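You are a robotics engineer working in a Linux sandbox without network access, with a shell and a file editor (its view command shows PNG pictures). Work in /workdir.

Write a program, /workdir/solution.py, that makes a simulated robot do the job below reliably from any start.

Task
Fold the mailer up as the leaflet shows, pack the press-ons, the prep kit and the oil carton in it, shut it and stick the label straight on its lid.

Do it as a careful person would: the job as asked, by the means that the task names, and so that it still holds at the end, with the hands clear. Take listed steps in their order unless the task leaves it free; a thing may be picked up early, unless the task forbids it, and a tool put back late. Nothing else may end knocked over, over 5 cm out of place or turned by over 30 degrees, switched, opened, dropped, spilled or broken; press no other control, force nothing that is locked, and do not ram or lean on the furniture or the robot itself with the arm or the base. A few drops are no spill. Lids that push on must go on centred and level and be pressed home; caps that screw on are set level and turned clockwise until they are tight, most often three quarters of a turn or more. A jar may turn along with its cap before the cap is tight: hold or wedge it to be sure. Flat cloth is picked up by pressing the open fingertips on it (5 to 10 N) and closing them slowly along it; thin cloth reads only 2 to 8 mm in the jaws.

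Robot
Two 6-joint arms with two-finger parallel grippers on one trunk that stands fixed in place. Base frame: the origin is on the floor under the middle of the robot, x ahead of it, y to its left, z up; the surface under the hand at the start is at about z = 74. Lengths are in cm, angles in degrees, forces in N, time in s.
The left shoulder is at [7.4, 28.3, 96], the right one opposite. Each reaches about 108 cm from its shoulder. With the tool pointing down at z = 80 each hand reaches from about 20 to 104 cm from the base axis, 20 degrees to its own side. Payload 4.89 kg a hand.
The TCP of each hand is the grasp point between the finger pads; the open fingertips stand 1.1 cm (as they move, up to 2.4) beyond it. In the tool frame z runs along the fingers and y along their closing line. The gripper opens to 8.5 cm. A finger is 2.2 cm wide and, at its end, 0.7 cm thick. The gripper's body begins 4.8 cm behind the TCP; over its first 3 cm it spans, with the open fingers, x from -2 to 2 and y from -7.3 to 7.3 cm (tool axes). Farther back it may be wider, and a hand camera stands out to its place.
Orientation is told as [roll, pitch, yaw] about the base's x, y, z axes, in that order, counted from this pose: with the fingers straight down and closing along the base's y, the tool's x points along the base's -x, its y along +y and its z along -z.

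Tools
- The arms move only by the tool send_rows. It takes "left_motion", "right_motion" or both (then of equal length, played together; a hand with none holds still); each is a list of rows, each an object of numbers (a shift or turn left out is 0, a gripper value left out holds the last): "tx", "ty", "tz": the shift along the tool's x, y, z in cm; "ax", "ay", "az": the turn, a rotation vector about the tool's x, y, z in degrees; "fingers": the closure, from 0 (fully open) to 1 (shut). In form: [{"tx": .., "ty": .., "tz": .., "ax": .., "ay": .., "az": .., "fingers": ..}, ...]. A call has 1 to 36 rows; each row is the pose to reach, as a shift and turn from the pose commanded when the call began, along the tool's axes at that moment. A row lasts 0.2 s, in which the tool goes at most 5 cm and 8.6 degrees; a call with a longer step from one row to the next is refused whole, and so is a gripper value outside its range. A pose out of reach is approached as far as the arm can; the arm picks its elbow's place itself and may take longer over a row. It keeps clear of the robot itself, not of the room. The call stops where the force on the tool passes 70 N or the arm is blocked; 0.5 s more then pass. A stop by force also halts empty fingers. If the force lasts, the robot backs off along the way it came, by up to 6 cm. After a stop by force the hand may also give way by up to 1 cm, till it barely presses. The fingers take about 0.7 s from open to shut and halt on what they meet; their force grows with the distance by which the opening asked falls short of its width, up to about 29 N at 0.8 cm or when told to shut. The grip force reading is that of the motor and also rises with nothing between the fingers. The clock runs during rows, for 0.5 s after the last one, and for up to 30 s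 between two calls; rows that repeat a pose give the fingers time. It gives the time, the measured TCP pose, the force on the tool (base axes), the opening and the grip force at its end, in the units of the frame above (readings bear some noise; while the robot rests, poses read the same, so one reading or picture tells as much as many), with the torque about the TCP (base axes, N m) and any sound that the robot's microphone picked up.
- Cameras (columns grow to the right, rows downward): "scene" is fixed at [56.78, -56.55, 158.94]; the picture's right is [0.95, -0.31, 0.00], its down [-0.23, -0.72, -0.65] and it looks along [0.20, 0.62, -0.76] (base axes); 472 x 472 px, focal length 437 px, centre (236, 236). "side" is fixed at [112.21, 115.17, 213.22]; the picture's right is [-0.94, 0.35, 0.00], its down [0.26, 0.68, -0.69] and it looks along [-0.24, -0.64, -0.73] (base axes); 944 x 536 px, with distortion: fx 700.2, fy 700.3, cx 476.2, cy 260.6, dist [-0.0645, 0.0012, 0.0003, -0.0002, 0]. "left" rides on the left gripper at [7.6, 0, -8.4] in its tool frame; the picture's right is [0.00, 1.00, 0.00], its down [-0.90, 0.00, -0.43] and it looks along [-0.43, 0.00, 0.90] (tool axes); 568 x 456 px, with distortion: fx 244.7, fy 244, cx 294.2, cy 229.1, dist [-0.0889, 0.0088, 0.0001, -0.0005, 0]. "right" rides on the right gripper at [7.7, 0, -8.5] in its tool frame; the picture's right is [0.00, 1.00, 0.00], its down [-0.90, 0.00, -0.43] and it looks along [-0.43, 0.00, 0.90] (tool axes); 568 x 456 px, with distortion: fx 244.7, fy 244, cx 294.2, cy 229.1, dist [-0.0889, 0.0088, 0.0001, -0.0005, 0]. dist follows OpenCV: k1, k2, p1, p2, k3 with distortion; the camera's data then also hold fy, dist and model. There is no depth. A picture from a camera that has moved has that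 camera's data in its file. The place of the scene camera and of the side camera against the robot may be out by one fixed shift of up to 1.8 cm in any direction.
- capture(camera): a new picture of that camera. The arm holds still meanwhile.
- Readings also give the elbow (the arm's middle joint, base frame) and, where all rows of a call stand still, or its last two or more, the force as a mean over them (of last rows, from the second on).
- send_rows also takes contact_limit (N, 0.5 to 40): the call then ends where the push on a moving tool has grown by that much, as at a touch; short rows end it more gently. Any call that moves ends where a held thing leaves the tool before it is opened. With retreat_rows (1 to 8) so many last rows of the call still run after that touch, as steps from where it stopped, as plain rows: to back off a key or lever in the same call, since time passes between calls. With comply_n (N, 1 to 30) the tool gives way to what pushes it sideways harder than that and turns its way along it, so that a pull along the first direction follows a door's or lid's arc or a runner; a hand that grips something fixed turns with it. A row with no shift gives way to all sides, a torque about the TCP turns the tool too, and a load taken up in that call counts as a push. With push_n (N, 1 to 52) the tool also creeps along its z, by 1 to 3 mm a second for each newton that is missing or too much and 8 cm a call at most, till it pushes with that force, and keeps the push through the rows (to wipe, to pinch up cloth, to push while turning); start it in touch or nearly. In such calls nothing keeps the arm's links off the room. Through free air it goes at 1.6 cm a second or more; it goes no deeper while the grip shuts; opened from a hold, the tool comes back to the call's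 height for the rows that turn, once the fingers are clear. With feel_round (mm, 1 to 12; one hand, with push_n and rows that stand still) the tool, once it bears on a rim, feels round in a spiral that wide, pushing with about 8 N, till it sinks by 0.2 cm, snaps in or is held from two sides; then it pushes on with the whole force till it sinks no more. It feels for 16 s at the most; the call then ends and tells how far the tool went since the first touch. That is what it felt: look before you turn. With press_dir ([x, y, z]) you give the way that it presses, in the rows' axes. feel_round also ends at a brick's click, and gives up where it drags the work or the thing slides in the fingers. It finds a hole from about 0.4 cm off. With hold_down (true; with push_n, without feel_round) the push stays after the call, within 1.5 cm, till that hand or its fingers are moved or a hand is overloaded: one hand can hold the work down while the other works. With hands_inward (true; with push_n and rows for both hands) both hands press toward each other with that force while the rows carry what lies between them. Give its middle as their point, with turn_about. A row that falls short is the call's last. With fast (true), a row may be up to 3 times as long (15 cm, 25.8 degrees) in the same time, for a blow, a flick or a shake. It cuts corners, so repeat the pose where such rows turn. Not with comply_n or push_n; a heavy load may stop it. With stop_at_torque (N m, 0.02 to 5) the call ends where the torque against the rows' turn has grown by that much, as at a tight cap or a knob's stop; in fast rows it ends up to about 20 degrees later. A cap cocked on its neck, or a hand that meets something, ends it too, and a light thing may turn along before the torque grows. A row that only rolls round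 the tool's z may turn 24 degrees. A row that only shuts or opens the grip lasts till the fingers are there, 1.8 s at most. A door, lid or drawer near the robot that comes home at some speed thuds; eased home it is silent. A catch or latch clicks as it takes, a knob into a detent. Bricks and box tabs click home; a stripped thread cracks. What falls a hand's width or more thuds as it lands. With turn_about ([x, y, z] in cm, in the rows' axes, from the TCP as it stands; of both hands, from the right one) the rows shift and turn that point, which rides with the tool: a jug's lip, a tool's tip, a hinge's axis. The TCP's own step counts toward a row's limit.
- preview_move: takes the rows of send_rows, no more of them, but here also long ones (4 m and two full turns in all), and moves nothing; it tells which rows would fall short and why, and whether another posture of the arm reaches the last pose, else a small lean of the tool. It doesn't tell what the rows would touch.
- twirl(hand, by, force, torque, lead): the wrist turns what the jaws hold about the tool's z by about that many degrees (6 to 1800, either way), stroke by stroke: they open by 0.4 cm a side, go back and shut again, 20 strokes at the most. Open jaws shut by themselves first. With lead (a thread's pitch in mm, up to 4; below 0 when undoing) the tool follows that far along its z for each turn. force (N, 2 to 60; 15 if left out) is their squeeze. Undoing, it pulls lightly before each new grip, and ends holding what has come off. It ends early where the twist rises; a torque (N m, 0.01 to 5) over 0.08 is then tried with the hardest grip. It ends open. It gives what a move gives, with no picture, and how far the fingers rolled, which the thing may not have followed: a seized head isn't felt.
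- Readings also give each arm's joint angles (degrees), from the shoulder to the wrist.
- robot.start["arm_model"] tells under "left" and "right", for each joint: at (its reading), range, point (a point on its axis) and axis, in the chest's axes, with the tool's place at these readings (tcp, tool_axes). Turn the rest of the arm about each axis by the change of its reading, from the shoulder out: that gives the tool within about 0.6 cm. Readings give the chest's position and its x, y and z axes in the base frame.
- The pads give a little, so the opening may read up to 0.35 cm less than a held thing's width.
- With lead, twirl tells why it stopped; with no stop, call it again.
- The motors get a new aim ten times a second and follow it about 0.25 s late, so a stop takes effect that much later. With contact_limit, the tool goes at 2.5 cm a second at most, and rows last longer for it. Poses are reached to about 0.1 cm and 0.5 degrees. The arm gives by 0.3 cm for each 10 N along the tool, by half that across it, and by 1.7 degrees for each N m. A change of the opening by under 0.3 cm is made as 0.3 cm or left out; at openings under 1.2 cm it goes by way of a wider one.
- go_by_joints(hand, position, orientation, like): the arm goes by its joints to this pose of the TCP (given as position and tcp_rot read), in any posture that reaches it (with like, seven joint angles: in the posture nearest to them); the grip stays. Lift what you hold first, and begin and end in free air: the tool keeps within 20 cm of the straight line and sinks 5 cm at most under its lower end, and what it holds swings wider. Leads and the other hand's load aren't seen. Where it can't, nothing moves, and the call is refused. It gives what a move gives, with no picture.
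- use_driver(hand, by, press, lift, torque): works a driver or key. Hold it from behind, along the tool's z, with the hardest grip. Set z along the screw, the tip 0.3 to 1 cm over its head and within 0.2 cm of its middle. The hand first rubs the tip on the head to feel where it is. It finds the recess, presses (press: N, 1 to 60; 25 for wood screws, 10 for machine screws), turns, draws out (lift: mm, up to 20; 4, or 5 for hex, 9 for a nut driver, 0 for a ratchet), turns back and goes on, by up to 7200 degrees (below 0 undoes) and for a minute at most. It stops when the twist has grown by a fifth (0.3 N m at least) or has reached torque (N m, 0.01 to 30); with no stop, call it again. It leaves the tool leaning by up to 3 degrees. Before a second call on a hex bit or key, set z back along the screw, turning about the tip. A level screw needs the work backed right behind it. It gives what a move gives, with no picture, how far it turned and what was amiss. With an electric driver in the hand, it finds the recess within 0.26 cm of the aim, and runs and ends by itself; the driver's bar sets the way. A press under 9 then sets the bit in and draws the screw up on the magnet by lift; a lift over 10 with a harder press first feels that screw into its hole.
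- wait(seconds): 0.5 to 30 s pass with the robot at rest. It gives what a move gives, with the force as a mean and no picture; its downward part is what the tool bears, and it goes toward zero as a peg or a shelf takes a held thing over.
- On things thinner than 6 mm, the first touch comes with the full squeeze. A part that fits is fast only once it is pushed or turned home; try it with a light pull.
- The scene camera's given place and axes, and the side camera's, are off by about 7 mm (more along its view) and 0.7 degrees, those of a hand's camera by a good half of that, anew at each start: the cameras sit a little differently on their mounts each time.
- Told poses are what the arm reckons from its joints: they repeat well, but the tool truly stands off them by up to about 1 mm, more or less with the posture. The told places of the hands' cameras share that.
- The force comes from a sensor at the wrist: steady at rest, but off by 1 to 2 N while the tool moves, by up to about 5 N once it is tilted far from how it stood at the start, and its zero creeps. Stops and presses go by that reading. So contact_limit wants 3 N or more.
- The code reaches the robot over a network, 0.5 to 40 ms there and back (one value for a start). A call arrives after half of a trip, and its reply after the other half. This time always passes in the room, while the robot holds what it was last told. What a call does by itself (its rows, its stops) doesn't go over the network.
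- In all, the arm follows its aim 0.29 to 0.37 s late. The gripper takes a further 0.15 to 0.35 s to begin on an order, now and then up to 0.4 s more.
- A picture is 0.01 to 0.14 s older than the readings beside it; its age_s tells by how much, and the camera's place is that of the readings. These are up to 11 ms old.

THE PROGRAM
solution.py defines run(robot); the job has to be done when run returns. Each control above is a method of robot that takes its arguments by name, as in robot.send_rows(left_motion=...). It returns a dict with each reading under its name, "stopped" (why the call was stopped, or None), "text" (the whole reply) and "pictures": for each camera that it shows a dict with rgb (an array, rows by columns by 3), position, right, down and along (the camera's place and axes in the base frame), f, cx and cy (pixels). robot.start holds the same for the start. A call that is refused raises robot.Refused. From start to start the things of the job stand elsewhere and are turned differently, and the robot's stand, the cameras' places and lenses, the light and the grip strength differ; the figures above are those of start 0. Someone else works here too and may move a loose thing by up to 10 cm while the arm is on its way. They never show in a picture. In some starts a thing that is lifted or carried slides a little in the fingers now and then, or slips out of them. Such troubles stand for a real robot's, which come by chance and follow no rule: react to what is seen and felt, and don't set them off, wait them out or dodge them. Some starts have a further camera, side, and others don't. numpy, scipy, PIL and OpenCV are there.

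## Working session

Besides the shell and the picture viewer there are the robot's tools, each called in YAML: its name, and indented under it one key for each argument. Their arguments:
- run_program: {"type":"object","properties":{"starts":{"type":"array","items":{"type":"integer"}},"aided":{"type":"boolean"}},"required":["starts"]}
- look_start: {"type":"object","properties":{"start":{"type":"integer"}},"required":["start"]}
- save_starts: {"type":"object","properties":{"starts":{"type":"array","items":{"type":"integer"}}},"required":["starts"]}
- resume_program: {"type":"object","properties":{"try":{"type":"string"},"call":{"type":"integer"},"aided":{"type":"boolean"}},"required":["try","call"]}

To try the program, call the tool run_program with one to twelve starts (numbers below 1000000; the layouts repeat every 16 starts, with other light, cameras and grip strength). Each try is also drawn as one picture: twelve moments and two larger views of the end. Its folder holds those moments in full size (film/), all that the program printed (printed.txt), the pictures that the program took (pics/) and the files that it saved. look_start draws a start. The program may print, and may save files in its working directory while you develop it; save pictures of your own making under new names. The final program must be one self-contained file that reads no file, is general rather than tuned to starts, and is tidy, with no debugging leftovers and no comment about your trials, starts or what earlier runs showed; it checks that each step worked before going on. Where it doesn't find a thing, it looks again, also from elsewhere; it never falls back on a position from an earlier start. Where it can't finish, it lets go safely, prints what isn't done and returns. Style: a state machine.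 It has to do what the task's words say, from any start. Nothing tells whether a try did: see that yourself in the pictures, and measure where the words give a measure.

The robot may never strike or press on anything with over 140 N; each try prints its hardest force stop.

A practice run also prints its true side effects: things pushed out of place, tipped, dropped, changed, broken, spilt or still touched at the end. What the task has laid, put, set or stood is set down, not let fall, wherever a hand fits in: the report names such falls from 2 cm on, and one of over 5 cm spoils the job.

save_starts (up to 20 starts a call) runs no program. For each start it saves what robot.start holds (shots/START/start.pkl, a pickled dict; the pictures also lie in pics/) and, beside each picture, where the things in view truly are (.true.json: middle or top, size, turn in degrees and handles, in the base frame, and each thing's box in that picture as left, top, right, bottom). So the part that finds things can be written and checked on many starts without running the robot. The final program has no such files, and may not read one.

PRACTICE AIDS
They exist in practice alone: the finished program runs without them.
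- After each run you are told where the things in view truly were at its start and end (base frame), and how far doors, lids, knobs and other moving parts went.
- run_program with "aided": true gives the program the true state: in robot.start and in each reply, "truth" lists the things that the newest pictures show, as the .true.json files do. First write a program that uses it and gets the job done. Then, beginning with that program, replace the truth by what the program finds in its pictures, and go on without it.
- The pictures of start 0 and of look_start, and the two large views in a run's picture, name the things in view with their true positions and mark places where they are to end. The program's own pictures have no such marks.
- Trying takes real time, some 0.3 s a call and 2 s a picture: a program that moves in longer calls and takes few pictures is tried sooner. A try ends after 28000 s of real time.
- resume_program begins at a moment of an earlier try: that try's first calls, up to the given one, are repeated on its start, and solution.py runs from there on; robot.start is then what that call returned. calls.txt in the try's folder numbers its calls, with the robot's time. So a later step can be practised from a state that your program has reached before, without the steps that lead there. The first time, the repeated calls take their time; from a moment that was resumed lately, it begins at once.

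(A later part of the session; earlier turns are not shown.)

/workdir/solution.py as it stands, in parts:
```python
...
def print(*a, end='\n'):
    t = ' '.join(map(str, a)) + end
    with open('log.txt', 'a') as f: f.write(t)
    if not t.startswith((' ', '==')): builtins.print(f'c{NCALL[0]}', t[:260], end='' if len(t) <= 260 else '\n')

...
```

View /workdir/v/m.png

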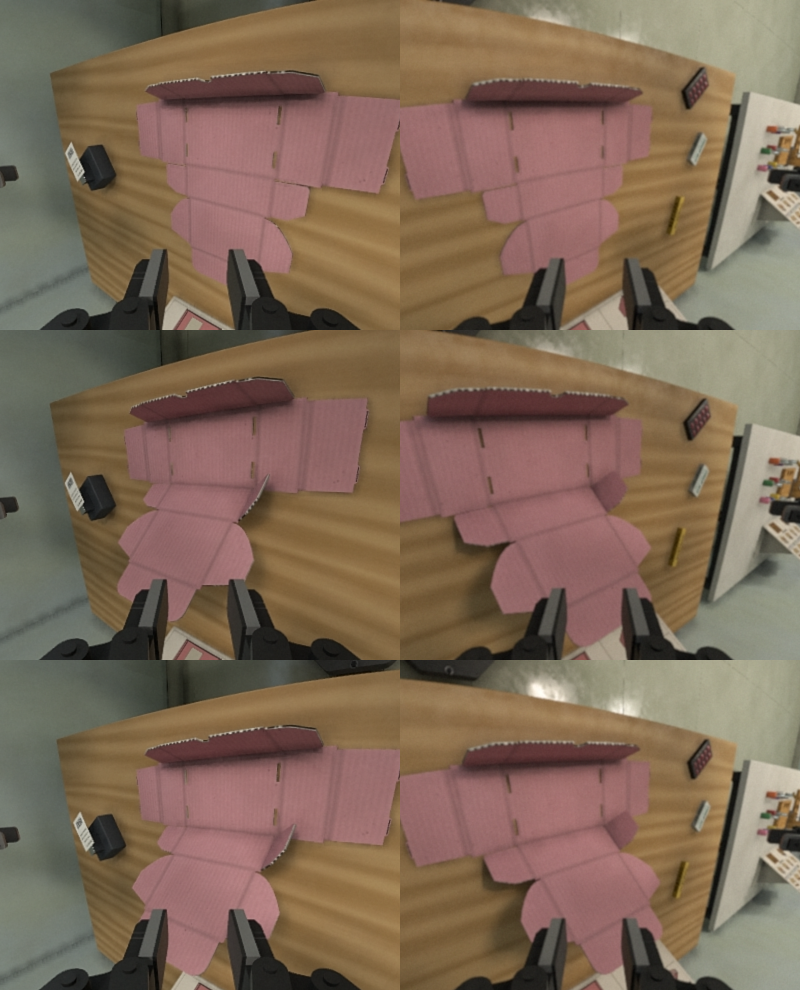

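run_program:
  starts: [217]
  aided: true

```text
start 217: the program ran to its end; ended at 103 s after 57 calls; force stops 1, the hardest at 70 N; side effects: order box is still touched; picture: runs/069_start217/film.png
truly, at the start (base frame, cm): mailer middle [72.0, -7.0, 74.1], turned 33.0 degrees; press-ons middle [65.9, 33.5, 74.8], turned -52.0 degrees; mailer inside top [71.8, -6.7, 74.3], turned 33.0 degrees; prep kit middle [67.7, 44.9, 74.8], turned -33.0 degrees; oil carton middle [85.4, 34.3, 74.9], turned -14.0 degrees; label middle [70.5, -40.8, 81.5], turned -58.0 degrees; mailer left inner wall middle [55.4, -17.7, 74.1], turned to 0.0 degrees (shut 90.0, open 0.0); mailer left wall top middle [58.4, -15.8, 74.1], turned to 0.0 degrees (shut 90.0, open 0.0); mailer left outer wall middle [61.4, -13.8, 74.1], turned to -0.0 degrees (shut 90.0, open 0.0); mailer tuck flap middle [57.6, 15.5, 74.1], turned to -0.0 degrees (shut 90.0, open 0.0); mailer left front ear middle [67.1, -20.9, 74.1], turned to -0.0 degrees (shut 90.0, open 0.0); mailer left back ear middle [57.4, -5.7, 74.1], turned to 0.0 degrees (shut 90.0, open 0.0); mailer right lid wing middle [71.2, 14.0, 74.1], turned to 0.0 degrees (shut 90.0, open 0.0); mailer lid middle [62.3, 8.2, 74.1], turned to -0.0 degrees (shut 90.0, open 0.0); mailer left lid wing middle [53.3, 2.6, 74.1], turned to 0.0 degrees (shut 90.0, open 0.0); label feeder middle [72.8, -39.3, 77.7], turned -58.0 degrees
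truly, at the end (base frame, cm): mailer middle [59.4, -8.1, 74.2], turned -31.0 degrees; press-ons middle [52.3, 40.2, 74.8], turned -53.0 degrees; mailer inside top [59.6, -7.8, 74.3], turned -31.0 degrees; prep kit middle [67.7, 44.9, 74.8], turned -33.0 degrees; oil carton middle [86.4, 38.0, 74.9], turned -14.0 degrees; label middle [70.5, -40.8, 81.5], turned -58.0 degrees; mailer front wall middle [54.7, -15.9, 74.2], turned to 0.2 degrees (shut 90.0, open 0.0); mailer right front ear middle [64.7, -21.8, 74.2], turned to 0.1 degrees (shut 90.0, open 0.0); mailer tuck flap middle [73.1, 14.9, 74.2], turned to 0.0 degrees (shut 90.0, open 0.0); mailer right lid wing middle [77.8, 2.0, 74.2], turned to 0.1 degrees (shut 90.0, open 0.0); mailer right outer wall middle [70.2, -14.6, 74.2], turned to 0.0 degrees (shut 90.0, open 0.0); mailer lid middle [68.7, 7.5, 74.2], turned to -0.0 degrees (shut 90.0, open 0.0); mailer right wall top middle [73.2, -16.4, 74.2], turned to 0.3 degrees (shut 90.0, open 0.0); mailer back wall middle [64.1, -0.2, 74.2], turned to 0.0 degrees (shut 90.0, open 0.0); mailer right back ear middle [74.0, -6.3, 74.2], turned to 0.1 degrees (shut 90.0, open 0.0); mailer right inner wall middle [76.3, -18.2, 74.2], turned to -0.0 degrees (shut 90.0, open 0.0)
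truly, parts that move: mailer left inner wall turns from 90 (shut) to 0 (open) degrees: 0 at the start, 0 to 0 on the way, 0 at the end; mailer left wall top turns from 90 (shut) to 0 (open) degrees: 0 at the start, 0 to 0 on the way, 0 at the end; mailer left outer wall turns from 90 (shut) to 0 (open) degrees: -0 at the start, -0 to -0 on the way, 0 at the end; mailer tuck flap turns from 90 (shut) to 0 (open) degrees: -0 at the start, -0 to -0 on the way, 0 at the end; mailer left front ear turns from 90 (shut) to 0 (open) degrees: -0 at the start, -0 to -0 on the way, -0 at the end; mailer left back ear turns from 90 (shut) to 0 (open) degrees: 0 at the start, 0 to 0 on the way, 0 at the end; mailer right lid wing turns from 90 (shut) to 0 (open) degrees: 0 at the start, 0 to 0.1 on the way, 0.1 at the end; mailer lid turns from 90 (shut) to 0 (open) degrees: -0 at the start, -0 to -0 on the way, -0 at the end
c54 turn blank: stopped in row 36 (left hand): the force on the tool passed its limit at 70 N (the readings are from after the stop); the commanded pose is now the measured one
```

```bash
cd /workdir; cut -c1-200 runs/069_start217/log.txt | tail -32
```

```text
== survey c0 t=0
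 table [ 46. -64.  65.] bench [ 62.5   1.  -90. ] box [72. -7. 33.] (0.07,0.01,-0.5) (0.13,0.07,-0.7) (0.20,0.01,0.4) (-0.07,-0.20,-0.7) (-0.10,0.34,-0.1) leaflet [104.   8. -89.]
== make room c22 t=37
  press-ons c24 [ 66.  33. 127.] (0.15,-0.03,-0.6)
 [down -0.33] c31 L[52.5,40.1,74.5] F[0,1,0] w5.21 
  oil carton c35 [ 86.  34. 166.] (0.24,-0.01,0.2)
 [down -0.03] c42 L[86.6,38.0,74.3] F[0,0,1] w1.95 
 look c48 [72.1 -7.  32.4] err(0.07,0.00,-0.6) q0.89
== turn blank c48 t=80
   STOP 54 in row 36 (left hand): the force on the tool passed its limit at 70 N (the readings are from after the stop); the commanded pose is now the measured one
turn blank: stopped in row 36 (left hand): the force on the tool passed its limit at 70 N (the readings are from after the stop); the commanded pose is now the measured one
 [failed] c54 L[16.0,9.0,0.6] F[1,1,0] w0.00 R[-11.8,0.1,0.8] F[1,1,0] w0.00 off[-11.3,5.9]-63 
```

```bash
cd /workdir; cat > v/probe.py <<'E'
import numpy as np
def run(robot):
    s = robot.start
    print({k: np.round(s[k], 1).tolist() for k in ("left_position", "left_ft_force", "right_position", "right_ft_force")})
    for c in ("scene", "left", "right", "side"):
        o = robot.capture(camera=c)
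        t = o["truth"]; t = t["things"] if isinstance(t, dict) else t
        print(c, [(x["name"][7:], round(x["now"])) for x in t if "now" in x and abs(x["now"]) > 2])
E
cp v/probe.py solution.py
```

```text
(no output)
```

resume_program:
  try: "068_start217"
  call: 133
  aided: true

```text
start 217: the program ran to its end; ended at 298 s after 4 calls; force stops 0; side effects: order box flap is still touched; order box right inner is still touched; picture: runs/070_start217/film.png
truly, at the start (base frame, cm): mailer middle [72.0, -7.0, 74.1], turned 33.0 degrees; press-ons middle [65.9, 33.5, 74.8], turned -52.0 degrees; mailer inside top [71.8, -6.7, 74.3], turned 33.0 degrees; prep kit middle [67.7, 44.9, 74.8], turned -33.0 degrees; oil carton middle [85.4, 34.3, 74.9], turned -14.0 degrees; label middle [70.5, -40.8, 81.5], turned -58.0 degrees; mailer left inner wall middle [55.4, -17.7, 74.1], turned to 0.0 degrees (shut 90.0, open 0.0); mailer left wall top middle [58.4, -15.8, 74.1], turned to 0.0 degrees (shut 90.0, open 0.0); mailer left outer wall middle [61.4, -13.8, 74.1], turned to -0.0 degrees (shut 90.0, open 0.0); mailer tuck flap middle [57.6, 15.5, 74.1], turned to -0.0 degrees (shut 90.0, open 0.0); mailer left front ear middle [67.1, -20.9, 74.1], turned to -0.0 degrees (shut 90.0, open 0.0); mailer left back ear middle [57.4, -5.7, 74.1], turned to 0.0 degrees (shut 90.0, open 0.0); mailer right lid wing middle [71.2, 14.0, 74.1], turned to 0.0 degrees (shut 90.0, open 0.0); mailer lid middle [62.3, 8.2, 74.1], turned to -0.0 degrees (shut 90.0, open 0.0); mailer left lid wing middle [53.3, 2.6, 74.1], turned to 0.0 degrees (shut 90.0, open 0.0); label feeder middle [72.8, -39.3, 77.7], turned -58.0 degrees
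truly, at the end (base frame, cm): mailer middle [63.0, 0.4, 74.2], turned -93.0 degrees; press-ons middle [52.3, 40.2, 74.8], turned -52.0 degrees; mailer inside top [63.4, 0.4, 74.3], turned -93.0 degrees; prep kit middle [67.7, 44.9, 74.8], turned -33.0 degrees; oil carton middle [86.3, 38.1, 74.9], turned -14.0 degrees; label middle [70.5, -40.8, 81.5], turned -58.0 degrees; mailer right inner wall middle [61.9, -19.3, 74.1], turned to 1.1 degrees (shut 90.0, open 0.0); mailer right wall top middle [62.1, -15.8, 74.1], turned to -1.0 degrees (shut 90.0, open 0.0); mailer right outer wall middle [62.3, -12.2, 74.2], turned to -0.0 degrees (shut 90.0, open 0.0); mailer tuck flap middle [55.4, 0.8, 90.0], turned to 0.1 degrees (shut 90.0, open 0.0); mailer left lid wing middle [61.7, 11.1, 83.7], turned to 0.4 degrees (shut 90.0, open 0.0); mailer right back ear middle [66.4, -11.5, 76.7], turned to -0.6 degrees (shut 90.0, open 0.0); mailer right front ear middle [55.5, -10.8, 77.1], turned to 0.1 degrees (shut 90.0, open 0.0); mailer right lid wing middle [60.5, -10.1, 83.7], turned to 1.1 degrees (shut 90.0, open 0.0); mailer lid middle [61.2, 0.5, 83.7], turned to 6.5 degrees (shut 90.0, open 0.0); mailer left front ear middle [56.8, 12.4, 77.1], turned to 0.0 degrees (shut 90.0, open 0.0)
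truly, parts that move: mailer left inner wall turns from 90 (shut) to 0 (open) degrees: 0 at the start, 0 to 0 on the way, -0 at the end; mailer left wall top turns from 90 (shut) to 0 (open) degrees: 0 at the start, -0.1 to 0.6 on the way, 0.6 at the end; mailer left outer wall turns from 90 (shut) to 0 (open) degrees: -0 at the start, -0.1 to 0.1 on the way, 0 at the end; mailer tuck flap turns from 90 (shut) to 0 (open) degrees: -0 at the start, -0 to 0.1 on the way, 0.1 at the end; mailer left front ear turns from 90 (shut) to 0 (open) degrees: -0 at the start, -0 to 0.1 on the way, 0 at the end; mailer left back ear turns from 90 (shut) to 0 (open) degrees: 0 at the start, 0 to 0.2 on the way, 0.2 at the end; mailer right lid wing turns from 90 (shut) to 0 (open) degrees: 0 at the start, 0 to 1.1 on the way, 1.1 at the end; mailer lid turns from 90 (shut) to 0 (open) degrees: -0 at the start, -0.1 to 9.3 on the way, 6.5 at the end
{'left_position': [57.9, 8.8, 90.9], 'left_ft_force': [0.3, 2.1, 1.0], 'right_position': [61.7, -18.5, 76.4], 'right_ft_force': [-2.9, 2.2, 29.4]}
scene [('lid', 6)]
left [('lid', 6)]
right [('lid', 6)]
side [('lid', 6)]
```

```bash
cd /workdir; grep -h "\[stage2\]" runs/056*/log.txt runs/049*/log.txt runs/048*/log.txt | sed 's/.*off/off/' | tr '\n' ';'; echo; grep -h "\[pinned\]" runs/056*/log.txt runs/049*/log.txt | sed 's/.*off/off/' | tr '\n' ';'; echo; grep -h "\[overfold\]" runs/056*/log.txt runs/049*/log.txt | sed 's/.*off/off/' | tr '\n' ';'; echo; grep -h -A1 "\[overfold\]" runs/056*/log.txt | grep look | sed 's/.*q0/q0/' | tr '\n' ';'
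```

```text
off[0.8,0.2]-4 lid=7 rwt=3;off[0.5,0.2]-3 lid=6;off[0.5,0.0]-2 lid=7;off[0.5,0.1]-3 lid=6;off[0.3,-0.0]-2 lid=6;off[0.5,-0.0]-3 lid=6;off[0.2,-0.0]-2 lid=7;off[0.6,0.4]-4 lid=6 rwt=3;off[0.3,-0.1]-2 lid=6;off[0.4,0.1]-2 lid=6;off[0.5,0.0]-2 lid=6;off[0.5,-0.1]-3 lid=7;off[0.3,0.1]-2 lid=7;off[0.2,-0.0]-2 lid=7;off[0.7,0.2]-3 lid=7;off[0.3,-0.1]-2 lid=6;off[0.5,0.2]-2 lid=7;off[0.7,0.2]-3 lid=7;off[0.7,0.1]-3 lid=7 rwt=3;off[0.4,-0.0]-3 lid=5;off[0.4,-0.0]-2 lid=7;off[0.5,0.1]-2 lid=7;off[0.6,0.2]-4 lid=7 rwt=3;off[0.4,0.0]-2 lid=7;off[0.4,-0.1]-2 lid=7;
off[0.6,0.1]-3 bw=7 fw=72 lid=5;off[0.4,0.3]-2 bw=7 fw=72 lid=5;off[0.5,0.1]-2 bw=7 fw=72 lid=5;off[0.5,0.2]-3 bw=7 fw=72 lid=5;off[0.3,0.1]-2 bw=7 fw=73 lid=5;off[0.4,0.1]-3 bw=7 fw=72 lid=5;off[0.2,0.1]-2 bw=8 fw=73 lid=6;off[0.4,0.4]-3 bw=7 fw=72 lid=5;off[0.2,0.0]-2 bw=8 fw=72 lid=6;off[0.3,0.2]-2 bw=8 fw=72 lid=5;off[0.5,0.2]-2 bw=7 fw=73 lid=5;off[0.5,0.1]-3 bw=7 fw=73 lid=5;off[0.3,0.1]-2 bw=8 fw=73 lid=6;off[0.2,0.1]-2 bw=7 fw=73 lid=5;off[0.5,0.2]-2 bw=7 fw=71 lid=5;off[0.2,0.0]-2 bw=8 fw=72 lid=6;off[0.4,0.3]-2 bw=7 fw=72 lid=5;off[0.6,0.1]-3 bw=7 fw=72 lid=5;off[0.5,0.1]-3 bw=7 fw=71 lid=5;off[0.4,-0.0]-3 bw=7 fw=72 lid=5;
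off[0.9,0.4]-5 bw=153 lbe=-42 rbe=-46;off[1.0,0.6]-4 lbe=-42 rbe=-46;off[0.6,-0.2]-2 bw=152 lbe=-42 rbe=-43;off[1.2,0.5]-5 lbe=-40 rbe=-44;off[0.3,-0.2]-2 bw=152 lbe=-43 rbe=-44;off[0.6,-0.0]-3 bw=152 lbe=-41 rbe=-44;off[0.2,-0.1]-2 bw=153 lbe=-44 rbe=-46;off[0.7,0.7]-4 lbe=-41 rbe=-46;off[0.2,-0.2]-2 bw=152 lbe=-43 rbe=-45;off[0.3,-0.0]-2 bw=152 lbe=-43 rbe=-45;off[0.8,0.1]-3 bw=152 lbe=-41 rbe=-44;off[0.5,-0.3]-2 bw=152 lbe=-42 rbe=-42;off[0.3,-0.1]-2 bw=152 lbe=-43 rbe=-45;off[0.2,-0.3]-2 bw=152 lbe=-42 rbe=-42;off[0.8,0.5]-4 bw=153 lbe=-44 rbe=-47;off[0.3,-0.1]-2 bw=152 lbe=-43 rbe=-45;off[0.8,0.4]-3 bw=153 lbe=-43 rbe=-47;off[0.6,0.1]-3 bw=152 lbe=-42 rbe=-44;off[0.6,0.2]-4 bw=153 lbe=-44 rbe=-47;off[0.8,0.4]-5 bw=153 lbe=-42 rbe=-46;
q0.83 front=71/72 back=90/90 lid=-1/0;q0.85 front=72/72 back=90/93 lid=-1/0;q0.85 front=71/72 back=88/89 lid=1/1;q0.82 front=71/72 back=89/92 lid=-1/0;q0.84 front=72/73 back=89/89 lid=1/1;q0.88 front=71/72 back=89/89 lid=-0/0;q0.81 front=72/73 back=90/89 lid=-1/1;q0.84 front=71/72 back=90/90 lid=-0/-0;q0.85 front=71/72 back=89/89 lid=1/1;q0.88 front=71/72 back=90/89 lid=-0/1;q0.82 front=72/73 back=90/89 lid=-1/0;q0.78 front=72/73 back=88/88 lid=1/1;
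```

resume_program:
  try: "068_start217"
  call: 137
  aided: true

```text
start 217: the program ran to its end; ended at 312 s after 4 calls; force stops 0; side effects: order box back is still touched; order box left back ear is still touched; order box right inner is still touched; picture: runs/071_start217/film.png
truly, at the start (base frame, cm): mailer middle [72.0, -7.0, 74.1], turned 33.0 degrees; press-ons middle [65.9, 33.5, 74.8], turned -52.0 degrees; mailer inside top [71.8, -6.7, 74.3], turned 33.0 degrees; prep kit middle [67.7, 44.9, 74.8], turned -33.0 degrees; oil carton middle [85.4, 34.3, 74.9], turned -14.0 degrees; label middle [70.5, -40.8, 81.5], turned -58.0 degrees; mailer left inner wall middle [55.4, -17.7, 74.1], turned to 0.0 degrees (shut 90.0, open 0.0); mailer left wall top middle [58.4, -15.8, 74.1], turned to 0.0 degrees (shut 90.0, open 0.0); mailer left outer wall middle [61.4, -13.8, 74.1], turned to -0.0 degrees (shut 90.0, open 0.0); mailer tuck flap middle [57.6, 15.5, 74.1], turned to -0.0 degrees (shut 90.0, open 0.0); mailer left front ear middle [67.1, -20.9, 74.1], turned to -0.0 degrees (shut 90.0, open 0.0); mailer left back ear middle [57.4, -5.7, 74.1], turned to 0.0 degrees (shut 90.0, open 0.0); mailer right lid wing middle [71.2, 14.0, 74.1], turned to 0.0 degrees (shut 90.0, open 0.0); mailer lid middle [62.3, 8.2, 74.1], turned to -0.0 degrees (shut 90.0, open 0.0); mailer left lid wing middle [53.3, 2.6, 74.1], turned to 0.0 degrees (shut 90.0, open 0.0); label feeder middle [72.8, -39.3, 77.7], turned -58.0 degrees
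truly, at the end (base frame, cm): mailer middle [64.5, -0.5, 74.6], turned -99.0 degrees; press-ons middle [52.3, 40.2, 74.8], turned -52.0 degrees; mailer inside top [64.9, -0.5, 74.7], turned -99.0 degrees; prep kit middle [67.7, 44.9, 74.8], turned -33.0 degrees; oil carton middle [86.3, 38.1, 74.9], turned -14.0 degrees; label middle [70.5, -40.8, 81.5], turned -58.0 degrees; mailer right inner wall middle [61.6, -20.0, 74.1], turned to 1.0 degrees (shut 90.0, open 0.0); mailer left back ear middle [70.6, 7.7, 78.9], turned to 86.1 degrees (shut 90.0, open 0.0); mailer right wall top middle [62.1, -16.5, 74.1], turned to -0.5 degrees (shut 90.0, open 0.0); mailer right outer wall middle [62.6, -12.9, 74.2], turned to 2.2 degrees (shut 90.0, open 0.0); mailer left outer wall middle [66.4, 12.0, 75.1], turned to 0.2 degrees (shut 90.0, open 0.0); mailer left lid wing middle [76.9, 7.9, 86.2], turned to 0.4 degrees (shut 90.0, open 0.0); mailer left wall top middle [67.0, 15.5, 75.3], turned to 0.3 degrees (shut 90.0, open 0.0); mailer right front ear middle [56.0, -11.1, 77.1], turned to 0.1 degrees (shut 90.0, open 0.0); mailer right back ear middle [69.9, -13.2, 76.9], turned to -0.6 degrees (shut 90.0, open 0.0); mailer left inner wall middle [67.5, 19.0, 75.5], turned to -0.1 degrees (shut 90.0, open 0.0)
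truly, parts that move: mailer left inner wall turns from 90 (shut) to 0 (open) degrees: 0 at the start, -0.1 to 0 on the way, -0.1 at the end; mailer left wall top turns from 90 (shut) to 0 (open) degrees: 0 at the start, 0 to 0.3 on the way, 0.3 at the end; mailer left outer wall turns from 90 (shut) to 0 (open) degrees: -0 at the start, -0 to 0.4 on the way, 0.2 at the end; mailer tuck flap turns from 90 (shut) to 0 (open) degrees: -0 at the start, -0 to 0.1 on the way, 0.1 at the end; mailer left front ear turns from 90 (shut) to 0 (open) degrees: -0 at the start, -0 to -0 on the way, 0 at the end; mailer left back ear turns from 90 (shut) to 0 (open) degrees: 0 at the start, 0 to 86.1 on the way, 86.1 at the end; mailer right lid wing turns from 90 (shut) to 0 (open) degrees: 0 at the start, 0 to 1.1 on the way, 1.1 at the end; mailer lid turns from 90 (shut) to 0 (open) degrees: -0 at the start, -0 to 6.5 on the way, 1.1 at the end
{'left_position': [73.2, 9.6, 78.4], 'left_ft_force': [5.0, 17.8, 3.4], 'right_position': [61.7, -18.8, 76.4], 'right_ft_force': [-3.7, -5.4, 28.6]}
scene [('left back ear', 86), ('right outer wall', 2)]
left [('left back ear', 86), ('right outer wall', 2)]
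right [('left back ear', 86), ('right outer wall', 2)]
side [('left back ear', 86), ('right outer wall', 2)]
```

```bash
cd /workdir; grep -B4 -A6 "STOP" runs/047_start44/log.txt | cut -c1-200; for d in runs/056_* runs/049_*; do echo -n "${d#runs/0??_start}: "; grep -c dragged $d/log.txt; done | tr '\n' ' '; echo; grep -l "start222\|start46\|start62\|start30" -d skip /dev/null; ls -d runs/*start46 runs/*start30 runs/*start14 runs/*start62 2>/dev/null; grep -h "dragged\|look\|table" runs/04[78]_start46/log.txt | head -24 | cut -c1-190
```

```text
  press-ons c46 [ 45.  27. -73.] (-0.14,0.09,0.5)
 [down -0.10] c53 L[42.5,55.9,74.7] F[0,0,1] w5.22 
 look c59 [56.5 -0.6 92.6] err(-0.07,0.03,-0.4) q0.93
== turn blank c59 t=111
   STOP 65 in row 4 (right hand): the force on the tool passed its limit at 70 N (the readings are from after the stop); the commanded pose is now the measured one
turn blank: stopped in row 4 (right hand): the force on the tool passed its limit at 70 N (the readings are from after the stop); the commanded pose is now the measured one
 [failed] c65 L[0.2,-9.1,0.7] F[0,1,2] w0.00 R[-19.4,-0.3,0.8] F[-1,-1,0] w0.00 off[0.3,-0.2]0 
== make room c72 t=132
 look c76 [56.6 -0.3 93.3] err(-0.07,0.05,0.3) q0.94
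 look c80 [56.6 -0.3 93.3] err(-0.07,0.03,0.3) q0.92
== turn blank c80 t=143
112: 2 113: 3 114: 1 115: 2 116: 1 117: 4 118: 1 119: 2 120: 3 121: 4 122: 2 123: 2 48: 1 49: 2 54: 1 56: 3 57: 3 59: 2 61: 4 63: 3 
runs/039_start30
runs/045_start46
runs/047_start46
 table [ 36. -64.  65.] bench [ 60.  17. -90.] box [ 71.  -3. 106.] (0.04,0.02,-0.3) (0.01,-0.15,0.1) (0.16,-0.03,0.3) (0.02,-0.16,-0.0) (0.01,0.09,0.3) leaflet [ 89.  -2. -84.]
 look c59 [ 71.1  -3.  105.8] err(0.10,-0.01,-0.2) q0.91
 [dragged 19/43 {'left': (12.5, 0), 'right': (-12.5, 0)}] c66 L[45.5,29.8,74.8] F[5,0,9] w0.00 R[61.5,10.5,74.8] F[-3,-5,12] w0.00 
 look c71 [ 57.6  18.  126.9] err(0.10,-0.01,-0.1) q0.94
 [dragged 14/25 {'left': (0, -9), 'right': (0, 18)}] c77 L[45.9,29.0,74.8] F[5,2,12] w0.00 R[56.8,4.2,74.8] F[-5,-4,11] w0.00 
 look c82 [ 54.6  22.3 169.6] err(0.05,0.03,-0.4) q0.95
 [dragged 18/18 {'left': (-19.5, 0), 'right': (0, 26.5)}] c89 L[44.7,36.6,74.8] F[5,1,10] w0.00 R[71.4,16.9,74.8] F[-1,-6,11] w0.00 
 look c94 [  44.    21.6 -110.8] err(0.05,-0.01,0.2) q0.90
 [dragged 5/7 {'left': (-19.5, 0), 'right': (12.5, 0)}] c100 L[44.9,36.7,74.8] F[6,3,12] w0.00 R[44.4,4.6,74.8] F[-4,2,11] w0.00 
 look c105 [ 44.5  18.3 -97.1] err(0.05,-0.02,-0.1) q0.93
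 [dragged 3/3 {'left': (0, 9), 'right': (19.5, 0)}] c111 L[53.7,17.0,74.8] F[1,2,11] w0.00 R[45.8,-3.0,74.8] F[-6,2,11] w0.00 
 look c116 [ 44.9  17.6 -93.4] err(0.05,-0.00,-0.4) q0.95
 look c135 [ 45.1  17.6 -92.9] err(0.05,-0.00,0.1) q0.93 front=73/73
 look c145 [ 53.   17.  -89.7] err(0.02,-0.07,0.3) q0.93 front=73/73 back=0/-0
 look c181 [ 53.2  16.3 -93.3] err(0.04,-0.06,-0.3) q0.86 front=72/73 back=90/90 lid=-1/0
 look c191 [ 60.1  16.9 -90.3] err(0.02,-0.01,-0.3) q0.87 front=72/72 back=87/86
 look c213 [ 60.7  16.9 -88.3] err(-0.01,-0.05,-0.3) q0.89 front=73/74 back=78/77 left front ear=90/90 left back ear=90/87
 look c235 [ 61.3  17.  -89.6] err(-0.01,-0.04,0.4) q0.93 front=73/74 back=78/77 right front ear=95/91 right back ear=90/89
 look c258 [ 61.3  16.9 -89.8] err(-0.07,0.02,0.2) q0.83 lid=-3/0
 look c282 [ 61.3  16.9 -90. ] err(-0.13,0.01,0.0) q0.86 lid=-1/0
 look c301 [ 61.5  16.9 -90.1] err(-0.01,-0.02,-0.1) q0.82 lid=-1/0
 look c319 [ 61.5  16.9 -90. ] err(0.00,-0.01,-0.0) q0.88 lid=-1/0
 look c337 [ 61.5  16.9 -90. ] err(0.01,0.01,-0.0) q0.89 lid=-1/0
 look c353 [ 61.4  16.8 -90. ] err(-0.01,-0.06,0.0) q0.86 lid=-1/0 left wing=93/91
```

```bash
cd /workdir && ls && ls src dev v | head -100 && wc -l src/*.py
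```

```text
__pycache__
dev
pics
runs
shots
solution.py
src
src_old
start0
v
dev:
aid.py
base0.py
col.py
dry.py
ends.py
kin.py
label_script.py
ld.py
lib0.py
mk.py
mont.py
reg.py
sub.py
t1.py
t10.py
t11.py
t2.py
t3.py
t4.py
t5.py
t6.py
t7.py
t8.py
t9.py
vis0.py

src:
a_geom.py
a_model.py
a_sight.py
b_hands.py
c_fold.py
d_pack.py
e_shut.py
f_job.py

v:
a.png
b.png
drop.py
exp59.py
final_a.py
final_b.py
m.png
m2.png
mounts16.pkl
mounts20.pkl
mounts23.pkl
mounts26.pkl
mounts28.pkl
mounts29.pkl
mounts30.pkl
mounts31.pkl
probe.py
scenes.png
src_bak1
src_bak2
t1.py
t2.py
t3.py
x.py
x1.py
  219 src/a_geom.py
   71 src/a_model.py
  385 src/a_sight.py
  150 src/b_hands.py
  309 src/c_fold.py
  112 src/d_pack.py
  171 src/e_shut.py
  522 src/f_job.py
 1939 total
```

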